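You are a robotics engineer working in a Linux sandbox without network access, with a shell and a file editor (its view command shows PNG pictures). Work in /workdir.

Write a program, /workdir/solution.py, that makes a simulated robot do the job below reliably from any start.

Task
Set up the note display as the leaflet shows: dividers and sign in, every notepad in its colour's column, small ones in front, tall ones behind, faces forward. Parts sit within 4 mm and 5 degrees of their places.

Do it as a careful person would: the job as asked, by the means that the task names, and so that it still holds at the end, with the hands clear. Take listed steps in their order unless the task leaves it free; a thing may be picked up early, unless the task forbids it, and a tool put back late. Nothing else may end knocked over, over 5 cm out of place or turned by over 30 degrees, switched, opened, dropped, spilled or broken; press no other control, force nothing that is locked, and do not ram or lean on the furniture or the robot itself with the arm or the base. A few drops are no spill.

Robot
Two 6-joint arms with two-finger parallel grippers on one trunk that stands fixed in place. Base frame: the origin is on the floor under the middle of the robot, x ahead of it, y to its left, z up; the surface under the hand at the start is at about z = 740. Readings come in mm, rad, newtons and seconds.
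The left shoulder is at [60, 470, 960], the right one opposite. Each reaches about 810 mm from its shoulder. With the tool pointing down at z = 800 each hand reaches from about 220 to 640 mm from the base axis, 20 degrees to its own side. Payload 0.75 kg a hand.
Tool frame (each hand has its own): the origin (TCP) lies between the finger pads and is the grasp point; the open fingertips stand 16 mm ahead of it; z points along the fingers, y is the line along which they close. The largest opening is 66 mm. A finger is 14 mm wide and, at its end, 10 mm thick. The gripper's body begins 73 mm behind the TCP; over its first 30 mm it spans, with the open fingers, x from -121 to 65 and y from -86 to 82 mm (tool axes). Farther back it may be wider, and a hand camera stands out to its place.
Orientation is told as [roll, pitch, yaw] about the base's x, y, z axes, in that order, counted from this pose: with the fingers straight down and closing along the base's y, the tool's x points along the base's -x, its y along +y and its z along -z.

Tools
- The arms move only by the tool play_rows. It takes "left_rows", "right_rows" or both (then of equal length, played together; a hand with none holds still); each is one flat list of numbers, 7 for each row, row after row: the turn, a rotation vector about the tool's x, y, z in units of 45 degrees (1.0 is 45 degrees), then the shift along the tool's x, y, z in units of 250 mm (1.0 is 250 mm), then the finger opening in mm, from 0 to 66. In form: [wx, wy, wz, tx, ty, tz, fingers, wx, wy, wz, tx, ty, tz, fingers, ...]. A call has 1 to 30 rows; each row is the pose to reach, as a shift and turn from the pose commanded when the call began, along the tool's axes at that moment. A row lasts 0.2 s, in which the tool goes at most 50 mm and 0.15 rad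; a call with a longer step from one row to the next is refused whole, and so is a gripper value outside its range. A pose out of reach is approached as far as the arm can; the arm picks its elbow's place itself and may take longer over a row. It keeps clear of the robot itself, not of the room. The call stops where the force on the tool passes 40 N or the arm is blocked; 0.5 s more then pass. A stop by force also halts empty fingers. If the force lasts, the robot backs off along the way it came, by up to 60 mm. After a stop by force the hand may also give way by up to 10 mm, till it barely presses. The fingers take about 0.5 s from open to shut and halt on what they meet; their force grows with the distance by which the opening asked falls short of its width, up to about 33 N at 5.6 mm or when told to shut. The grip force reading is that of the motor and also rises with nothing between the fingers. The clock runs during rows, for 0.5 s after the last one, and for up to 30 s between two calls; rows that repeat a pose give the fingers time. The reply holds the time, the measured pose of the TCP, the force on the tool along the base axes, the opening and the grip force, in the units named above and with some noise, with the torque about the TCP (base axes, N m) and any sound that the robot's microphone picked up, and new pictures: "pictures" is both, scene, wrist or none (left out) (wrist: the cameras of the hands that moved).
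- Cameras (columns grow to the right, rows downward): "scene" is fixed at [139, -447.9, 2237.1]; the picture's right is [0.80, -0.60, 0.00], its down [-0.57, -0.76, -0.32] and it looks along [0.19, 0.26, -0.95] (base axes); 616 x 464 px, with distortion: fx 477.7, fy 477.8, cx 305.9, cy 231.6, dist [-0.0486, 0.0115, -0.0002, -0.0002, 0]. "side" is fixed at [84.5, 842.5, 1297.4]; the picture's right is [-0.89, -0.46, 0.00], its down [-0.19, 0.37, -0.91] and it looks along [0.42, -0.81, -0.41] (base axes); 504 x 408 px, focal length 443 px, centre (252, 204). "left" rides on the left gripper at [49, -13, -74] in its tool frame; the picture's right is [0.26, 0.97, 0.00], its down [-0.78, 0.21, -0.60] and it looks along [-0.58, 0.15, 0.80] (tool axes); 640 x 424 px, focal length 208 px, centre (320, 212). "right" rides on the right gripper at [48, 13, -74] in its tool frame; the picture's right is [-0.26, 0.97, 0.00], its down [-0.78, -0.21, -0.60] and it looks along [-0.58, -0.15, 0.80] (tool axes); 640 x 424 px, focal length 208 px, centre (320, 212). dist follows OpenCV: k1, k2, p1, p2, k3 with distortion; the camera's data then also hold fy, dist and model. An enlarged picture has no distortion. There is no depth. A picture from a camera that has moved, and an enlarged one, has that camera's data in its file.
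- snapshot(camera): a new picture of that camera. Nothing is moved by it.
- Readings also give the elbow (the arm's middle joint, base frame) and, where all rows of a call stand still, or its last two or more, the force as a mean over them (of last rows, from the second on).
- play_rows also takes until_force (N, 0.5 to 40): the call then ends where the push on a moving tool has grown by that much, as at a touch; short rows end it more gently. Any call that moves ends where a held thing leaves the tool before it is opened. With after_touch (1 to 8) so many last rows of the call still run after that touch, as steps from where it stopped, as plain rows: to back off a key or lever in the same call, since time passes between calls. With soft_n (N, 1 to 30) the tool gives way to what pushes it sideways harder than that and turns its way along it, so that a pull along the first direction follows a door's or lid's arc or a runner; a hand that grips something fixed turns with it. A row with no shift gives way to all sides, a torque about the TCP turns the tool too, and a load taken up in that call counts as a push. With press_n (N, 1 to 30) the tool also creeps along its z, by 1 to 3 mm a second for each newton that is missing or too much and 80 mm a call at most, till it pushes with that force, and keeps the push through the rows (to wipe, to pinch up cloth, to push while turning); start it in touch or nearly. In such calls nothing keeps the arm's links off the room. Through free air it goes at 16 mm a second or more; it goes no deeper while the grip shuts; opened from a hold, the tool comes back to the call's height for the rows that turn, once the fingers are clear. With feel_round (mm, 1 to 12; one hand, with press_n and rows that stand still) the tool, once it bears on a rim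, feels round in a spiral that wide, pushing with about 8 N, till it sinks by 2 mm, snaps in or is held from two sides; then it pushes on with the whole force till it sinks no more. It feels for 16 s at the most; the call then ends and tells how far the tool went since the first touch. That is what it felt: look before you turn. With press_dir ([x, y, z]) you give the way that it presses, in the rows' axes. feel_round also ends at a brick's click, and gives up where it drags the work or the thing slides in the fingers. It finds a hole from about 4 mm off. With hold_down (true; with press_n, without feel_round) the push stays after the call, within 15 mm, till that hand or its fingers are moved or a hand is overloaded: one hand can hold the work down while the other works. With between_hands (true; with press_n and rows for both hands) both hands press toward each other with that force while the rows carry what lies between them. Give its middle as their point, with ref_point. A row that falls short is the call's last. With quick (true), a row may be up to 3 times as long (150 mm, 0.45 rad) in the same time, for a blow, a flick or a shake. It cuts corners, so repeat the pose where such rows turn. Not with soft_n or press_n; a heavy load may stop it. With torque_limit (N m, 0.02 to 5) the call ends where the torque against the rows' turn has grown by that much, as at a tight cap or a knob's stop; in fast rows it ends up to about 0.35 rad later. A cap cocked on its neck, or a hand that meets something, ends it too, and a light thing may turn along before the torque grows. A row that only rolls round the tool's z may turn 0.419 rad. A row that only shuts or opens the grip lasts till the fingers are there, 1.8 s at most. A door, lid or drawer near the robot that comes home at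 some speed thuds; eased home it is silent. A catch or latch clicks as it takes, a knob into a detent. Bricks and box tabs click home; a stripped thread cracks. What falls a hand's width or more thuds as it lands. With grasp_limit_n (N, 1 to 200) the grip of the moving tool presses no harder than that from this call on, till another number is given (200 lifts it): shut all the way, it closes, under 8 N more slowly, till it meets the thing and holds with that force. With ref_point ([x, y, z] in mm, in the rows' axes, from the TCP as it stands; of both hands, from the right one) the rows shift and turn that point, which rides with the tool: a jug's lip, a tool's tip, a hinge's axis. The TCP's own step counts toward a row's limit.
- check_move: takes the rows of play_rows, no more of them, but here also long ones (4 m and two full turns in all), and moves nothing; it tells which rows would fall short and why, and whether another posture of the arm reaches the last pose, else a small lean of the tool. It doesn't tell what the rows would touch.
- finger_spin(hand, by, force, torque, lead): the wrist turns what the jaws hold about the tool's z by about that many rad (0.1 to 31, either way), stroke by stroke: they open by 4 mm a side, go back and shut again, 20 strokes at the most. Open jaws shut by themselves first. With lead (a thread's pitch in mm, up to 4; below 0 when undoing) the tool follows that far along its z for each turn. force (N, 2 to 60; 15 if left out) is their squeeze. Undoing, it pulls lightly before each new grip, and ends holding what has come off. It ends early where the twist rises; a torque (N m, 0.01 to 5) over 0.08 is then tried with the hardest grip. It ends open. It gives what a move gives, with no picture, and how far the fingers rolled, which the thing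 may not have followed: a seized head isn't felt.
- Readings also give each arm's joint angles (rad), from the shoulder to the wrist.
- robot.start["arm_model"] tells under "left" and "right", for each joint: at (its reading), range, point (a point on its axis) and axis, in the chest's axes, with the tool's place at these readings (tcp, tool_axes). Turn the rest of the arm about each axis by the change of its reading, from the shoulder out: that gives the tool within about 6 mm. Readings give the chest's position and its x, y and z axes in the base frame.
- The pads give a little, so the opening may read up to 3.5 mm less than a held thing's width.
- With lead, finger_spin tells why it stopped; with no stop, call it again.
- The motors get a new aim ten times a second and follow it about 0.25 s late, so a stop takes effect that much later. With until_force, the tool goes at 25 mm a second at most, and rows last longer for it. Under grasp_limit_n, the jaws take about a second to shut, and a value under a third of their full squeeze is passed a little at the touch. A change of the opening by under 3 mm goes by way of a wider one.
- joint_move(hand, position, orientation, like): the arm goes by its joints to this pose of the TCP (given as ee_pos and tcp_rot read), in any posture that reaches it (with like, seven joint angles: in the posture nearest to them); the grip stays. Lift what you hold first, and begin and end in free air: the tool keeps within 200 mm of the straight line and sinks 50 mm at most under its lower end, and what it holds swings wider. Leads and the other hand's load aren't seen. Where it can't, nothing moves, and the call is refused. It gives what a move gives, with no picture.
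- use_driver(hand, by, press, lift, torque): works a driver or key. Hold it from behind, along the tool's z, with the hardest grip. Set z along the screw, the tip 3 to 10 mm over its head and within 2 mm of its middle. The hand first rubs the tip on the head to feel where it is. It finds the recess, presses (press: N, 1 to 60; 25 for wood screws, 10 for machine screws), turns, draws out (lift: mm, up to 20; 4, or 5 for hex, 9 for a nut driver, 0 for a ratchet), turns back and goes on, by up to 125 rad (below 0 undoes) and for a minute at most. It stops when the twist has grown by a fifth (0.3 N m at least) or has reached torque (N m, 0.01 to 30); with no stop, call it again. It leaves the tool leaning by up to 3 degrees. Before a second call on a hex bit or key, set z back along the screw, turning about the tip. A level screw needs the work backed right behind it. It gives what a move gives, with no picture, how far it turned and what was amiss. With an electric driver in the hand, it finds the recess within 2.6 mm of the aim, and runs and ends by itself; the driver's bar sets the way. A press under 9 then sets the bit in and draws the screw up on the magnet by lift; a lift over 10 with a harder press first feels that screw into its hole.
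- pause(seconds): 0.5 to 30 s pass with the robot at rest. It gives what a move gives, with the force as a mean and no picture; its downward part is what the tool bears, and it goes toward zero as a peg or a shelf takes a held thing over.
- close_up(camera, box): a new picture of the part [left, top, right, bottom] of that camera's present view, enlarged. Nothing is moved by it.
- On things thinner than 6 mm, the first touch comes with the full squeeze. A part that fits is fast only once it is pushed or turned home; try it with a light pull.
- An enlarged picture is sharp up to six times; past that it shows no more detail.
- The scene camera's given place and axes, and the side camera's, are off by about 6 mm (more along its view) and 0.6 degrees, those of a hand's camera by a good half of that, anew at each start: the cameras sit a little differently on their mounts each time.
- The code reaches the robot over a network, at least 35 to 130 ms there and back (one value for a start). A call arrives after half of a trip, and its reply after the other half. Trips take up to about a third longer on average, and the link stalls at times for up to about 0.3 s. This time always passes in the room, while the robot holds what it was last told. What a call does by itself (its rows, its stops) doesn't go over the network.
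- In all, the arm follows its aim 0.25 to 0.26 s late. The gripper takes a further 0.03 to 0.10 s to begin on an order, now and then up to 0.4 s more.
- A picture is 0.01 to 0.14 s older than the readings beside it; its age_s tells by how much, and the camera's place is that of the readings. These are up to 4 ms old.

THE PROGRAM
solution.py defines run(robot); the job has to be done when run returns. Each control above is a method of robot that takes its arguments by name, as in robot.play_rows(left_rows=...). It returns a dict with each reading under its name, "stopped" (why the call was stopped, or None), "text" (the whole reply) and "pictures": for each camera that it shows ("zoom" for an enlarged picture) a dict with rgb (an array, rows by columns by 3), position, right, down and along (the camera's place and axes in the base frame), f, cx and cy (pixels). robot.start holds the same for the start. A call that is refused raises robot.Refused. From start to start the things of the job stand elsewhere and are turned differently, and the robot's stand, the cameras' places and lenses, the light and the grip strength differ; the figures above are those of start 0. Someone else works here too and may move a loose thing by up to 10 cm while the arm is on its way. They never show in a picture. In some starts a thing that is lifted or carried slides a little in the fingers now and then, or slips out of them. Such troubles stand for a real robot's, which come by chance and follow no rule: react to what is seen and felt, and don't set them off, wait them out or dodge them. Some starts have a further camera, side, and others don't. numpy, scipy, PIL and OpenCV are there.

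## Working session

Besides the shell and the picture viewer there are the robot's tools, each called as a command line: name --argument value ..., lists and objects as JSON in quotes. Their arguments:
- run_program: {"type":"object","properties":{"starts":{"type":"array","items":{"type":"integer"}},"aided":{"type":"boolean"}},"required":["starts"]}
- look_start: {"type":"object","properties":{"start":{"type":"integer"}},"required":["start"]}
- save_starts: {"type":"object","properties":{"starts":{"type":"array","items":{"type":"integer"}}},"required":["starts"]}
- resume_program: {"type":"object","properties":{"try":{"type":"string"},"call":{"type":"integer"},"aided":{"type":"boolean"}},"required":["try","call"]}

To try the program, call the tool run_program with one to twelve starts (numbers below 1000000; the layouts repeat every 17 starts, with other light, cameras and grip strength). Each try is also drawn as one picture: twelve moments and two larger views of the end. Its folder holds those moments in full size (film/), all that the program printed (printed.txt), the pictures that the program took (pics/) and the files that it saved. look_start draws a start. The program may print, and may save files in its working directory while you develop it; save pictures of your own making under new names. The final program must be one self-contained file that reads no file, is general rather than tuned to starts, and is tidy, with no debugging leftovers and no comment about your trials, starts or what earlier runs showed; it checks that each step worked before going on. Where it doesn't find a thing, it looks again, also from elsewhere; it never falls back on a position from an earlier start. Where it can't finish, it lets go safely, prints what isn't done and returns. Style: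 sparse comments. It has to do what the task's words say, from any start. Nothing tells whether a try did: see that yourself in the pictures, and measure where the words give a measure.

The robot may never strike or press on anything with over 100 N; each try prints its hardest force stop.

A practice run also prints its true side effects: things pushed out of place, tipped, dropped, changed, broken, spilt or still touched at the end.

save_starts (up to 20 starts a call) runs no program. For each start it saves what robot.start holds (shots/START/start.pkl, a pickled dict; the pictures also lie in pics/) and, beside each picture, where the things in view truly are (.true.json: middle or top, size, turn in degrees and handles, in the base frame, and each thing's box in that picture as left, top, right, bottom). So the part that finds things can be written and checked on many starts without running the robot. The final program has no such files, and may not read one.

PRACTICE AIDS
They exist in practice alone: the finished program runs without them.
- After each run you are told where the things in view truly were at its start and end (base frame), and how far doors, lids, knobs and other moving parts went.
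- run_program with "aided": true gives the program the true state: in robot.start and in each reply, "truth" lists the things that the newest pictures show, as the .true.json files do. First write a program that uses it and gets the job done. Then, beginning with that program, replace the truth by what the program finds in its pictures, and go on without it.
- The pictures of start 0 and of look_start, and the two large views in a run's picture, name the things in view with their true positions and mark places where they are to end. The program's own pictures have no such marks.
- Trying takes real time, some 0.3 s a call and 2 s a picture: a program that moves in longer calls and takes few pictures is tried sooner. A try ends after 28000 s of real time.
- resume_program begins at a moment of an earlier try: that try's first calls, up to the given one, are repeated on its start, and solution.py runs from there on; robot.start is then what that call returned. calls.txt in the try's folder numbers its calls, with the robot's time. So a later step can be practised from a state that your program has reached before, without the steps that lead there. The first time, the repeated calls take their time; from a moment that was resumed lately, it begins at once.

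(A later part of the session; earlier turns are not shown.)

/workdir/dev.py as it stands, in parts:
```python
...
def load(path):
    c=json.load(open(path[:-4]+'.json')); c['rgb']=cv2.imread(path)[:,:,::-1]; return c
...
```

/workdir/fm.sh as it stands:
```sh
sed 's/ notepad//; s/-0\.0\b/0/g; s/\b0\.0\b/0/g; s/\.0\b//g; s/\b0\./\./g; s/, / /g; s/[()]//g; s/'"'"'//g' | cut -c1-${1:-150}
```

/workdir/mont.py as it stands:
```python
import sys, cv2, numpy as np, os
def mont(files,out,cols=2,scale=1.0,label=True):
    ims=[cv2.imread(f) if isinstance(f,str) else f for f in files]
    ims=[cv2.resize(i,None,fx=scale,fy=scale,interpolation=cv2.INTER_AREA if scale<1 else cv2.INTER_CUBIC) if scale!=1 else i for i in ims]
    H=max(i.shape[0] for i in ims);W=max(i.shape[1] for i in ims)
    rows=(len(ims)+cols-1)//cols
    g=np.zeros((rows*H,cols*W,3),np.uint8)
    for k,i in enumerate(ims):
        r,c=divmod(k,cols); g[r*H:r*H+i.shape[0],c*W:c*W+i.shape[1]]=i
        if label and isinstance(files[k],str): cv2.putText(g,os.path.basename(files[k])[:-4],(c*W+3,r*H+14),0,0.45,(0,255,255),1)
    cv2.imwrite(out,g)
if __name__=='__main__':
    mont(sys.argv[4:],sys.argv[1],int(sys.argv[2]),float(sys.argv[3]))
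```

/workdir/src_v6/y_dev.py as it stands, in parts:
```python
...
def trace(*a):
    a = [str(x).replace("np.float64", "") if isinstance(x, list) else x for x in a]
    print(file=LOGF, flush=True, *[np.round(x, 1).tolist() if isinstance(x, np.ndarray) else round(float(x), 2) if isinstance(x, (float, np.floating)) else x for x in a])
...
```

```bash
cd /workdir; cat > dv.sh <<'E'
#!/bin/bash
for d in runs/$1_start*; do echo "== ${d:5}"; grep -E '^(CASE|DROPPED|TROUBLE|FOUND|RESULT|STOPPED|MISSED)' $d/trace.txt | sed -E 's/TROUBLE the [a-z]+ [a-z]+ notepad/T:/; s/TROUBLE (the )?/T: /; s/ \[\(.*call/ @/; s/^FOUND [a-z]+ [a-z]+ notepad/FOUND/; s/^DROPPED [a-z ]*/DROP/; s/stopped in row.*hand: //' | ./fm.sh 90 | uniq | tr '\n' ';' | sed 's/CASE/\n/g; s/ in the fingers//g; s/no grasp found for the [a-z ]*/no grasp /g'; echo; done
E
chmod +x dv.sh; ./dv.sh 036 | cut -c1-520
```

```text
== 036_start1

 pink tall 98.5;DROP[520.1 118.2 791.7];T: slipped @ 56;T: is not seen in the hand @ 87;FOUND .86 astray [-8.3 58.1 153 573.9 -269.6 775.4] T?;T: no grasp @ 179;FOUND 1.23 astray [-174.8 -.6 -42.4 473 118.1 849.2] T?;T: no grasp @ 202;RESULT pink tall False 4 no grasp [-174.8 -.6 -42.4 473 11;
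 blue square 48.25;DROP[484.9 -385.6 770.5];T: slipped @ 217;FOUND 1.84 rack [-.1 -.2 4.2 485 -385.3 746] T[1 -.4 .3];RESULT blue square True 2  ;
 yellow small 83.98;DROP[365 -394.5 790.5];T: slipped @ 328;FOUND 1.63 astray [4.4 -118.1 2.9 353.8 -394.2 773] T[.8 -1 -.8];T: no grasp @ 366;FOUND 1.62 astray [4.4 -118.1 2.9 353.7 -394.1 773] T[.8 -.9 -.8];T: no grasp @ 389;FOUND 1.63 astray [4.4 -118.1 2.9 353.8 -394.2 773] T[.8 -1 -.8];T: no grasp @ 412;RESULT yellow small False 4 no grasp [4.4 -118.1 2.9 35;
 sign 152.44;DROP[449.3 246.7 791.1];T: sign slipped @ 432;FOUND sign 1.61 rack [-1 1.1 87.3 447.1 247.8 746.3] T[-2.7 -.4 .5];T: sign does not stand right @ 653;FOUND sign 1.41 astray [0 -51.8 .2 619.5 -77.5 741.4] T?;T: no grasp @ 676;FOUND sign 1 astray [1.2 -26.6 .4 630.1 -75.2 740.5] T?;T: no grasp @ 767;RESULT sign False 4 no grasp [1.2 -26.6 .4 630.1 -75.2 740.5];
== 036_start2

 divider 28.37;DROP[342.6 -551.2 757.2];T: divider has slid @ 69;RESULT divider True 2  ;
 blue tall 114.05;DROP[532.8 75.1 790.1];T: slipped @ 173;FOUND 1.19 astray [-13.8 -.2 1 533.5 70.1 755.5] T[1.6 -.5 -.2];RESULT blue tall True 2  ;
 yellow square 46.01;DROP[494.5 74.8 756.6];T: slipped @ 297;FOUND 1.72 rack [0 -.1 1.8 494.3 75.5 745.9] T[1.6 .2 .2];RESULT yellow square True 2  ;
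 pink small 111.93;DROP[374.6 76.2 792.7];T: slipped @ 410;FOUND 1.37 astray [13.6 .3 .2 374.6 79.8 755.1] T[1.2 .6 -.2];RESULT pink small True 2  ;
== 036_start4

 yellow tall 164.5;T: slipped @ 53;STOPPED right stopped in row 3 right hand: the held thing left the tool; the commanded pos;DROP[506.7 -337.4 784.6];FOUND 1.54 rack [.1 -.1 4.4 505.8 -338 746] T[-1.2 -.2 .2];RESULT yellow tall True 2  ;
 pink square 54.17;DROP[385.5 -350.7 790.8];T: slipped @ 190;FOUND 1.73 rack [-.1 0 4.8 385.8 -348.3 746] T[-2.1 .6 .3];RESULT pink square True 2  ;
 yellow small 141.48;DROP[306.6 -356.9 791.3];T: slipped @ 323;FOUND 1.25 astray [-88.9 -8.4 8.1 474.7 -375.9 802] T?;T: has slid @ 427;T: is not where it was @ 465;T: is not seen in the hand @ 525;RESULT yellow small False 4 the yellow small notepad is not seen in the hand [.1 -132.9 12;
 sign 153.74;DROP[367.2 287.3 790.8];T: sign slipped @ 550;FOUND sign 1.64 astray [65 -68.4 68.9 390.1 298 761.4] T[1.2 .6 -.4];T: no grasp @ 588;FOUND sign 1.76 astray [65.2 -68.5 68.8 389.9 297.9 761.6] T[1.1 .6 -.3];T: no grasp @ 612;FOUND sign 1.65 astray [65 -68.5 68.9 390.1 298 761.4] T[1.2 .7 -.4];T: no grasp @ 635;RESULT sign False 4 no grasp [65 -68.5 68.9 390.1 298 761.4];
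== 036_start5

 blue tall 101.95;DROP[438 130 790.3];T: slipped @ 61;FOUND 1.51 rack [-.1 -.2 -.9 439.6 129.8 746] T[2.8 -.4 .2];RESULT blue tall True 2  ;
 blue square 101.76;DROP[413.5 -400.7 792.1];T: slipped @ 187;FOUND 1.36 astray [.4 -35.5 1.7 415.6 -399.7 760] T[-3.4 .1 -.1];MISSED blue square 5.8 24.6 [.1 .6 .4 -.4 -.1 0];T: fingers did not shut on the blue square as they should @ 238;FOUND 1.39 astray [.7 -35.5 2.1 419.4 -399.4 759.9] T[-3.5 .1 -.2];MISSED blue square 5.7 24.3 [0 .2 0 .6 .2 1.3];T: fingers did not shut on the blue square as they should @ 271;FOUND 1.39 astray [.8 -35.5 1.7 423.9 -398.6 759.8] T[-3.9 -.1 -.2];T: is not where it was @ 299;RESUL
 yellow small 31.25;DROP[302.1 -403.3 757.3];T: slipped @ 313;FOUND 1.49 rack [-.1 .2 1.6 301.7 -404.8 746.3] T[-2.8 .9 0];T: has slid @ 375;RESULT yellow small True 3  ;
 sign 122.19;DROP[387.1 250.1 789.7];T: sign slipped @ 442;FOUND sign 1.4 astray [66.4 -67.7 70 398.7 256.5 761.2] T[3.3 -.1 -.7];T: no grasp @ 480;FOUND sign 1.25 astray [66.5 -67.7 70.1 398.6 256.4 761.7] T[3.3 -.3 -.2];T: no grasp @ 503;FOUND sign 1.3 astray [66.5 -67.4 70.1 398.4 256.5 761.3] T[3.2 -.1 -.5];T: no grasp @ 527;RESULT sign False 4 no grasp [66.5 -67.4 70.1 398.4 256.5 761.3];
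== 036_start7

 blue tall 100.27;DROP[460.4 156.9 790.5];T: slipped @ 61;T: is not seen in the hand @ 95;FOUND 1.51 rack [-.1 -.2 -4.1 461.1 158.4 746.1] T[-2.5 .4 .3];RESULT blue tall True 3  ;
 green square 155.7;DROP[379.4 162.3 789.8];T: slipped @ 215;FOUND 1.65 rack [-.1 -.1 -3.6 381.8 160.2 746] T[-2.8 -.9 .3];RESULT green square True 2  ;
 pink small 91.14;DROP[301.6 169.4 761.9];T: has slid @ 355;RESULT pink small True 2  ;
 sign 113.23;DROP[388.8 312.5 790.2];T: sign slipped @ 471;FOUND sign 1.79 astray [75.9 -62.3 77.8 398.5 306.4 762.3] T[-4 -.2 -.3];T: no grasp @ 510;FOUND sign 1.81 astray [75.9 -62.3 77.8 398.4 306.3 762.5] T[-4.1 -.4 -.2];T: no grasp @ 534;FOUND sign 1.81 astray [75.9 -62.2 77.8 398.6 306.3 762.3] T[-4 -.3 -.3];T: no grasp @ 558;RESULT sign False 4 no grasp [75.9 -62.2 77.8 398.6 306.3 762.3];
== 036_start8

 green tall 74.67;DROP[562.7 -342.1 771.7];T: slipped @ 54;FOUND 1.3 astray [-.9 -30.4 -4 565.1 -341 758.4] T[-.7 .4 -.4];RESULT green tall True 2  ;
 pink square 126.05;DROP[483 -336.3 791];T: slipped @ 182;FOUND 1.31 astray [1.4 35.2 -3.9 481.2 -335.3 759.3] T[-.3 -.4 -.6];T: no grasp @ 220;FOUND 1.31 astray [1.4 35.1 -3.9 481.3 -335.3 759.2] T[-.3 -.4 -.6];T: no grasp @ 243;FOUND 1.31 astray [1.3 35.1 -3.9 481.3 -335.4 759.3] T[-.2 -.4 -.6];T: no grasp @ 266;RESULT pink square False 4 no grasp [1.3 35.1 -3.9 481.3;
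 yellow small 164.74;DROP[401.8 -331.4 791.3];T: slipped @ 284;FOUND 1.62 astray [-4.5 -118.6 -2.4 393.9 -327.3 773.6] T[-.5 -.8 -.5];RESULT yellow small True 2  ;
```

```bash
cd /workdir && f=runs/036_start1/trace.txt; a=$(grep -n "^PLAN sign" $f | sed -n 2p | cut -d: -f1); b=$(grep -n "TROUBLE the sign does not stand" $f | cut -d: -f1); sed -n "${a},${b}p" $f | grep -vE "^  (route|arrived|post|review|look|wider|settled)" | ./fm.sh | head -40;  sed -n "$((b-7)),$((b))p" $f | ./fm.sh
```

```text
PLAN sign 4.48 |l tilt -30 lean 0 roll 1 th 4 at [0 25 60] |r tilt 60 lean 0 roll -1 th 4 at [0 -25 60] [0 1.5] [381.8 -17.1 914.1]
  clear 30
CLOSED sign 3.1 32.9 [-.1 0 .1 1.6 -.2 .6]
INHAND 32.8 [.4 .3 0 .2 -.2 .3]
  clear 55
CLOSED sign 3.3 32.9 [.3 -.6 -.4 -.6 -1.1 -.9]
INHAND 32.8 [-.8 -.2 .1 .1 .6 -1.4]
  DOWN 10.3 16.33 [3.9 -.1 0 1 3 23.2]
BLOCKED sign 0 17.3 16.93 [3.3 .8 -.3 .4 2.6 22.6]
  DOWN 10.3 7.76 [2.8 .5 -.7 1.3 -.1 12.7]
SLID IN 7.54
  DOWN 10.3 15.71 [3.8 -.5 .1 1.5 .4 9.1]
BLOCKED sign 1 17.3 14.99 [3.8 -1.8 .5 3.5 .7 8.4]
  DOWN 10.3 14.4 [3.8 -1.5 .1 3 1 7.8]
  DOWN 10.3 17.3 [3 -.5 .8 2.4 -.1 12.1]
BLOCKED sign 1 17.3 17.35 [2.9 -.2 .6 1.7 -.7 12.4]
  DOWN 10.3 14.71 [2.8 .1 .6 1.9 -.7 9.8]
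  DOWN 10.3 16.95 [4.2 -.4 -.3 1.5 -.3 9.6]
BLOCKED sign 1 17.3 16.1 [4.2 -2.7 1 5.3 -.2 8.9]
  DOWN 10.3 15.83 [4.2 -2.1 .4 4.1 0 8.6]
  DOWN 10.3 27.95 [3.5 -.4 -.4 1.8 .8 21.8]
BLOCKED sign 1 17.3 27.75 [3.4 1.4 -.8 .7 .6 21.8]
  DOWN 10.3 27.86 [3.5 -.8 .2 2.2 1.1 21.7]
BLOCKED sign 1 17.3 25.93 [2.9 0 -.2 2 .6 20.9]
  DOWN 10.3 17.37 [3.9 -1.7 .8 2.1 .4 10.6]
BLOCKED sign 1 17.3 17.49 [4.1 -4.9 .9 5.9 1.1 10.4]
  DOWN 10.3 14.01 [3.6 -2.2 -.2 2.8 -.7 7.8]
SLID IN 13.91
  DOWN 1.5 1.58 [-.3 -3.4 -.2 5.8 -.8 1.6]
RELEASE [-.6 -4.5 -.3 1.7 -1 2]
PLACED sign .8 [.1 -4.1 .3 1.8 -.6 .1]
TROUBLE the sign does not stand right [.1 66.1 .1 12] [561 -133 894.9] call 653
  wider right [.63 .68]
  look right .72 [1.2 0 .4 .8 5.7 -1.1] [.85 [-.2 -.8 1.1 .5 1.2 .4] T[1.7 -.2 -1.1]] 247
  look left .73 [0 0 0 .3 0 -.1] [.77 [-.2 -.8 1.1 .5 1.2 .4] T[1.7 -.2 -1.1]] 248
RELEASE [-.6 -4.5 -.3 1.7 -1 2]
  look right .69 [.4 .1 .1 -.3 3.1 -1] [.83 [.1 -4.1 .3 1.8 -.6 .1] T[1.1 .7 .1]] 249
  look left .74 [0 0 0 .1 0 .1] [.77 [.1 -4.1 .3 1.8 -.6 .1] T[1.1 .7 .1]] 250
PLACED sign .8 [.1 -4.1 .3 1.8 -.6 .1]
TROUBLE the sign does not stand right [.1 66.1 .1 12] [561 -133 894.9] call 653
```

```bash
cd /workdir && f=runs/036_start1/trace.txt; b=$(grep -n "TROUBLE the sign does not stand" $f | cut -d: -f1); sed -n "$((b+1)),$((b+16))p" $f | ./fm.sh 200; d=runs/036_start1/ov; python3 mont.py v/a.png 2 .7 $d/249.jpg $d/250.jpg $d/251.jpg $d/252.jpg
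```

```text
  route left 3 0 3 2 [25 25]
  arrived left [0 0 .1 1.4 -.3 -.8] [1.4 -.2 1.7 0 1.6 .3]
  route right 2 0 2 4 [20.7 25]
  arrived right [-.1 .3 .4 .1 -.4 .5] [1.3 -.3 1.7 .1 1.7 .3]
SEEK sign [561 -133 894.9] [4225 [613 -107 749] 2000 [559 -132 937] 1901 [452 232 759] 1320 [566 116 740] 1147 [566 110 740] 1017 [489 97 767]]
  post left 1.55 [613.4 -106.7 749.3] [385.2 -23.6 954.4]
  route left 3 0 3 2 [25 25]
  arrived left [.1 .1 .1 -.2 1 -1.2] [1.2 .5 1.3 -.7 .8 1.2]
  look left .77 [0 -.1 -.1 .4 1.5 -.7] [] 251
  look left .78 [.1 .1 0 -.6 .4 .6] [] 252
  post left 1.53 [613.4 -106.7 749.3] [482.6 49.3 993.4]
  route left 3 0 3 2 [25 25]
  arrived left [-.1 -.1 -.1 -1.7 0 -1.2] [.8 .5 1.2 0 .9 -.1]
  look left .72 [.1 0 0 .4 .4 -.2] [] 253
  look left .75 [0 .1 -.1 -.4 -.1 -.5] [] 254
  route left 3 0 3 2 [25 25]
```

View /workdir/v/a.png

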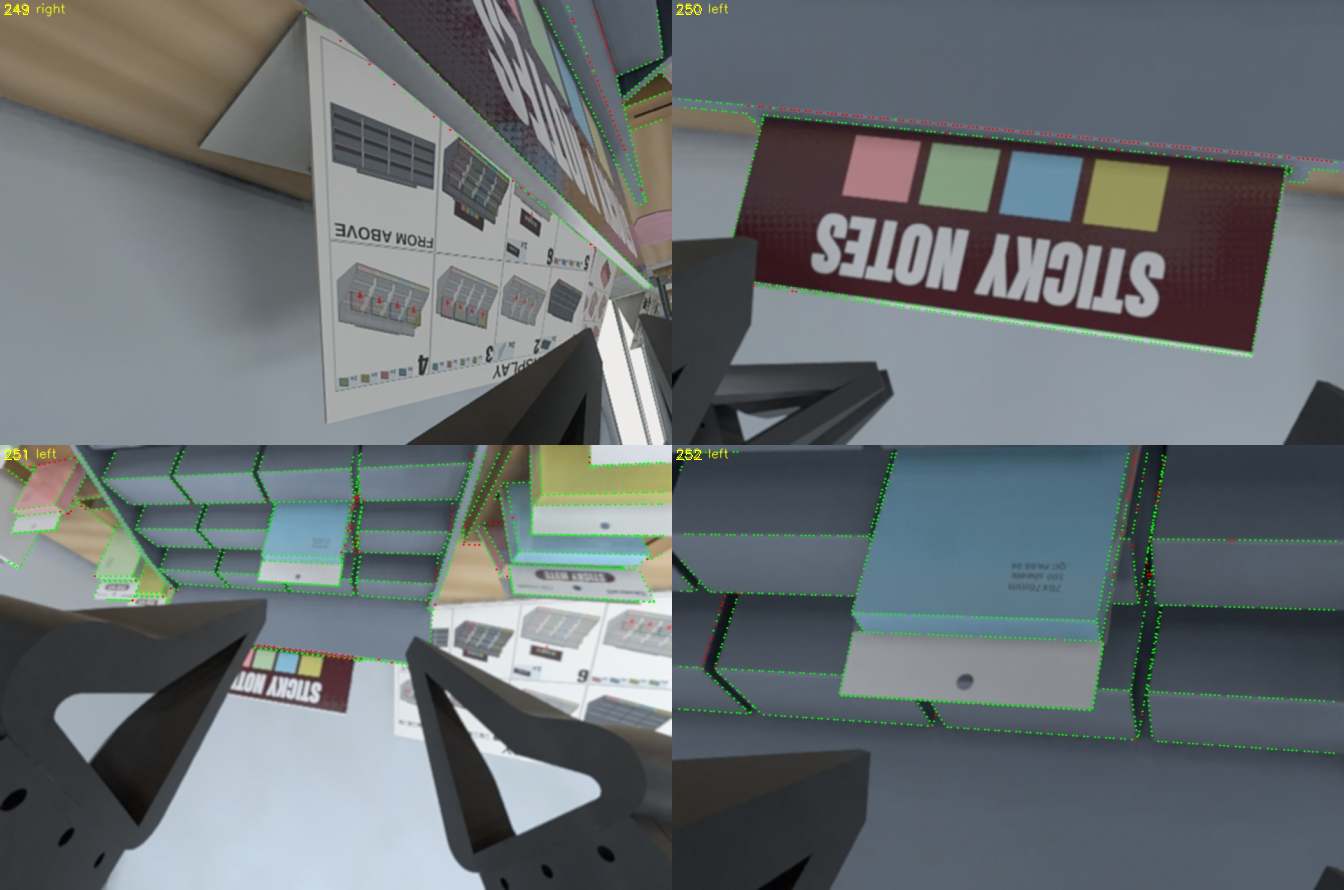

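```bash
cd /workdir && ls pics v | head -60 | tr '\n' ' '; ls shots/0 shots/0/pics; python3 - <<'E'
import json,glob
f=sorted(glob.glob('/workdir/shots/0/pics/*scene*.true.json'))[0]
t=json.load(open(f)); t=t if isinstance(t,list) else t
print(type(t), (list(t.keys()) if isinstance(t,dict) else len(t)))
x=t['things'] if isinstance(t,dict) else t
print(x[0]); print(x[2]); print([k['name'] for k in x][16:])
if isinstance(t,dict): print({k:str(v)[:600] for k,v in t.items() if k!='things'})
E
```

```text
pics:  v: a.png b.png m.png m2.png scenes0.png scenes1.png scenes2.png shots/0:
pics
start.pkl

shots/0/pics:
000_left.json
000_left.png
000_left.true.json
000_right.json
000_right.png
000_right.true.json
000_scene.json
000_scene.png
000_scene.true.json
000_side.json
000_side.png
000_side.true.json
<class 'dict'> ['time_s', 'things']
{'name': 'small bagged notepad', 'centre': [330.0, 160.0, 784.0], 'size': [79.0, 10.0, 75.0], 'yaw': -90.0, 'tilt': 0, 'foot_top_z': [746.0, 821.0], 'box': [235, 181, 252, 208]}
{'name': 'square bagged notepad', 'centre': [410.0, 160.0, 796.0], 'size': [79.0, 10.0, 100.0], 'yaw': -90.0, 'tilt': 0, 'foot_top_z': [746.0, 846.0], 'box': [257, 175, 271, 195]}
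[]
{'time_s': '0.0'}
```

```bash
cd /workdir && ls && cat build.sh && wc -l src/*.py
```

```text
D.pkl
G.pkl
G2.pkl
__pycache__
arr.py
ba2.py
build.sh
chk.py
dev.py
dr.py
dr2.py
dv.sh
ev.sh
fm.sh
mont.py
pics
plt.py
rec006.pkl
rp.py
runs
shots
sim.py
sim2.py
sim3.py
solution.py
src
src_v1
src_v2
src_v3
src_v4
src_v5
src_v6
start0
tf.sh
tr.sh
v
vw.py
#!/bin/bash
# usage: build.sh file...   (dev build with traces)
cd /workdir; cat src/a_geom.py src/b_model.py src/c_vision.py src/c_search.py src/d_kin.py src/e_arm.py src/f_world.py "$@" src/y_dev.py > solution.py; python3 -m py_compile solution.py
   178 src/a_geom.py
    76 src/b_model.py
    29 src/b_model_param.py
   131 src/c_search.py
   355 src/c_vision.py
   100 src/d_kin.py
   284 src/e_arm.py
   279 src/f_world.py
   297 src/g_plan.py
   403 src/h_job.py
    37 src/t_base.py
    64 src/t_drop.py
    47 src/t_drop2.py
    25 src/t_exp.py
    46 src/t_exp2.py
    46 src/t_exp3.py
   205 src/t_scan.py
     6 src/t_short.py
    46 src/t_test1.py
    32 src/t_test2.py
    41 src/x_base.py
    65 src/y_dev.py
  2792 total
```

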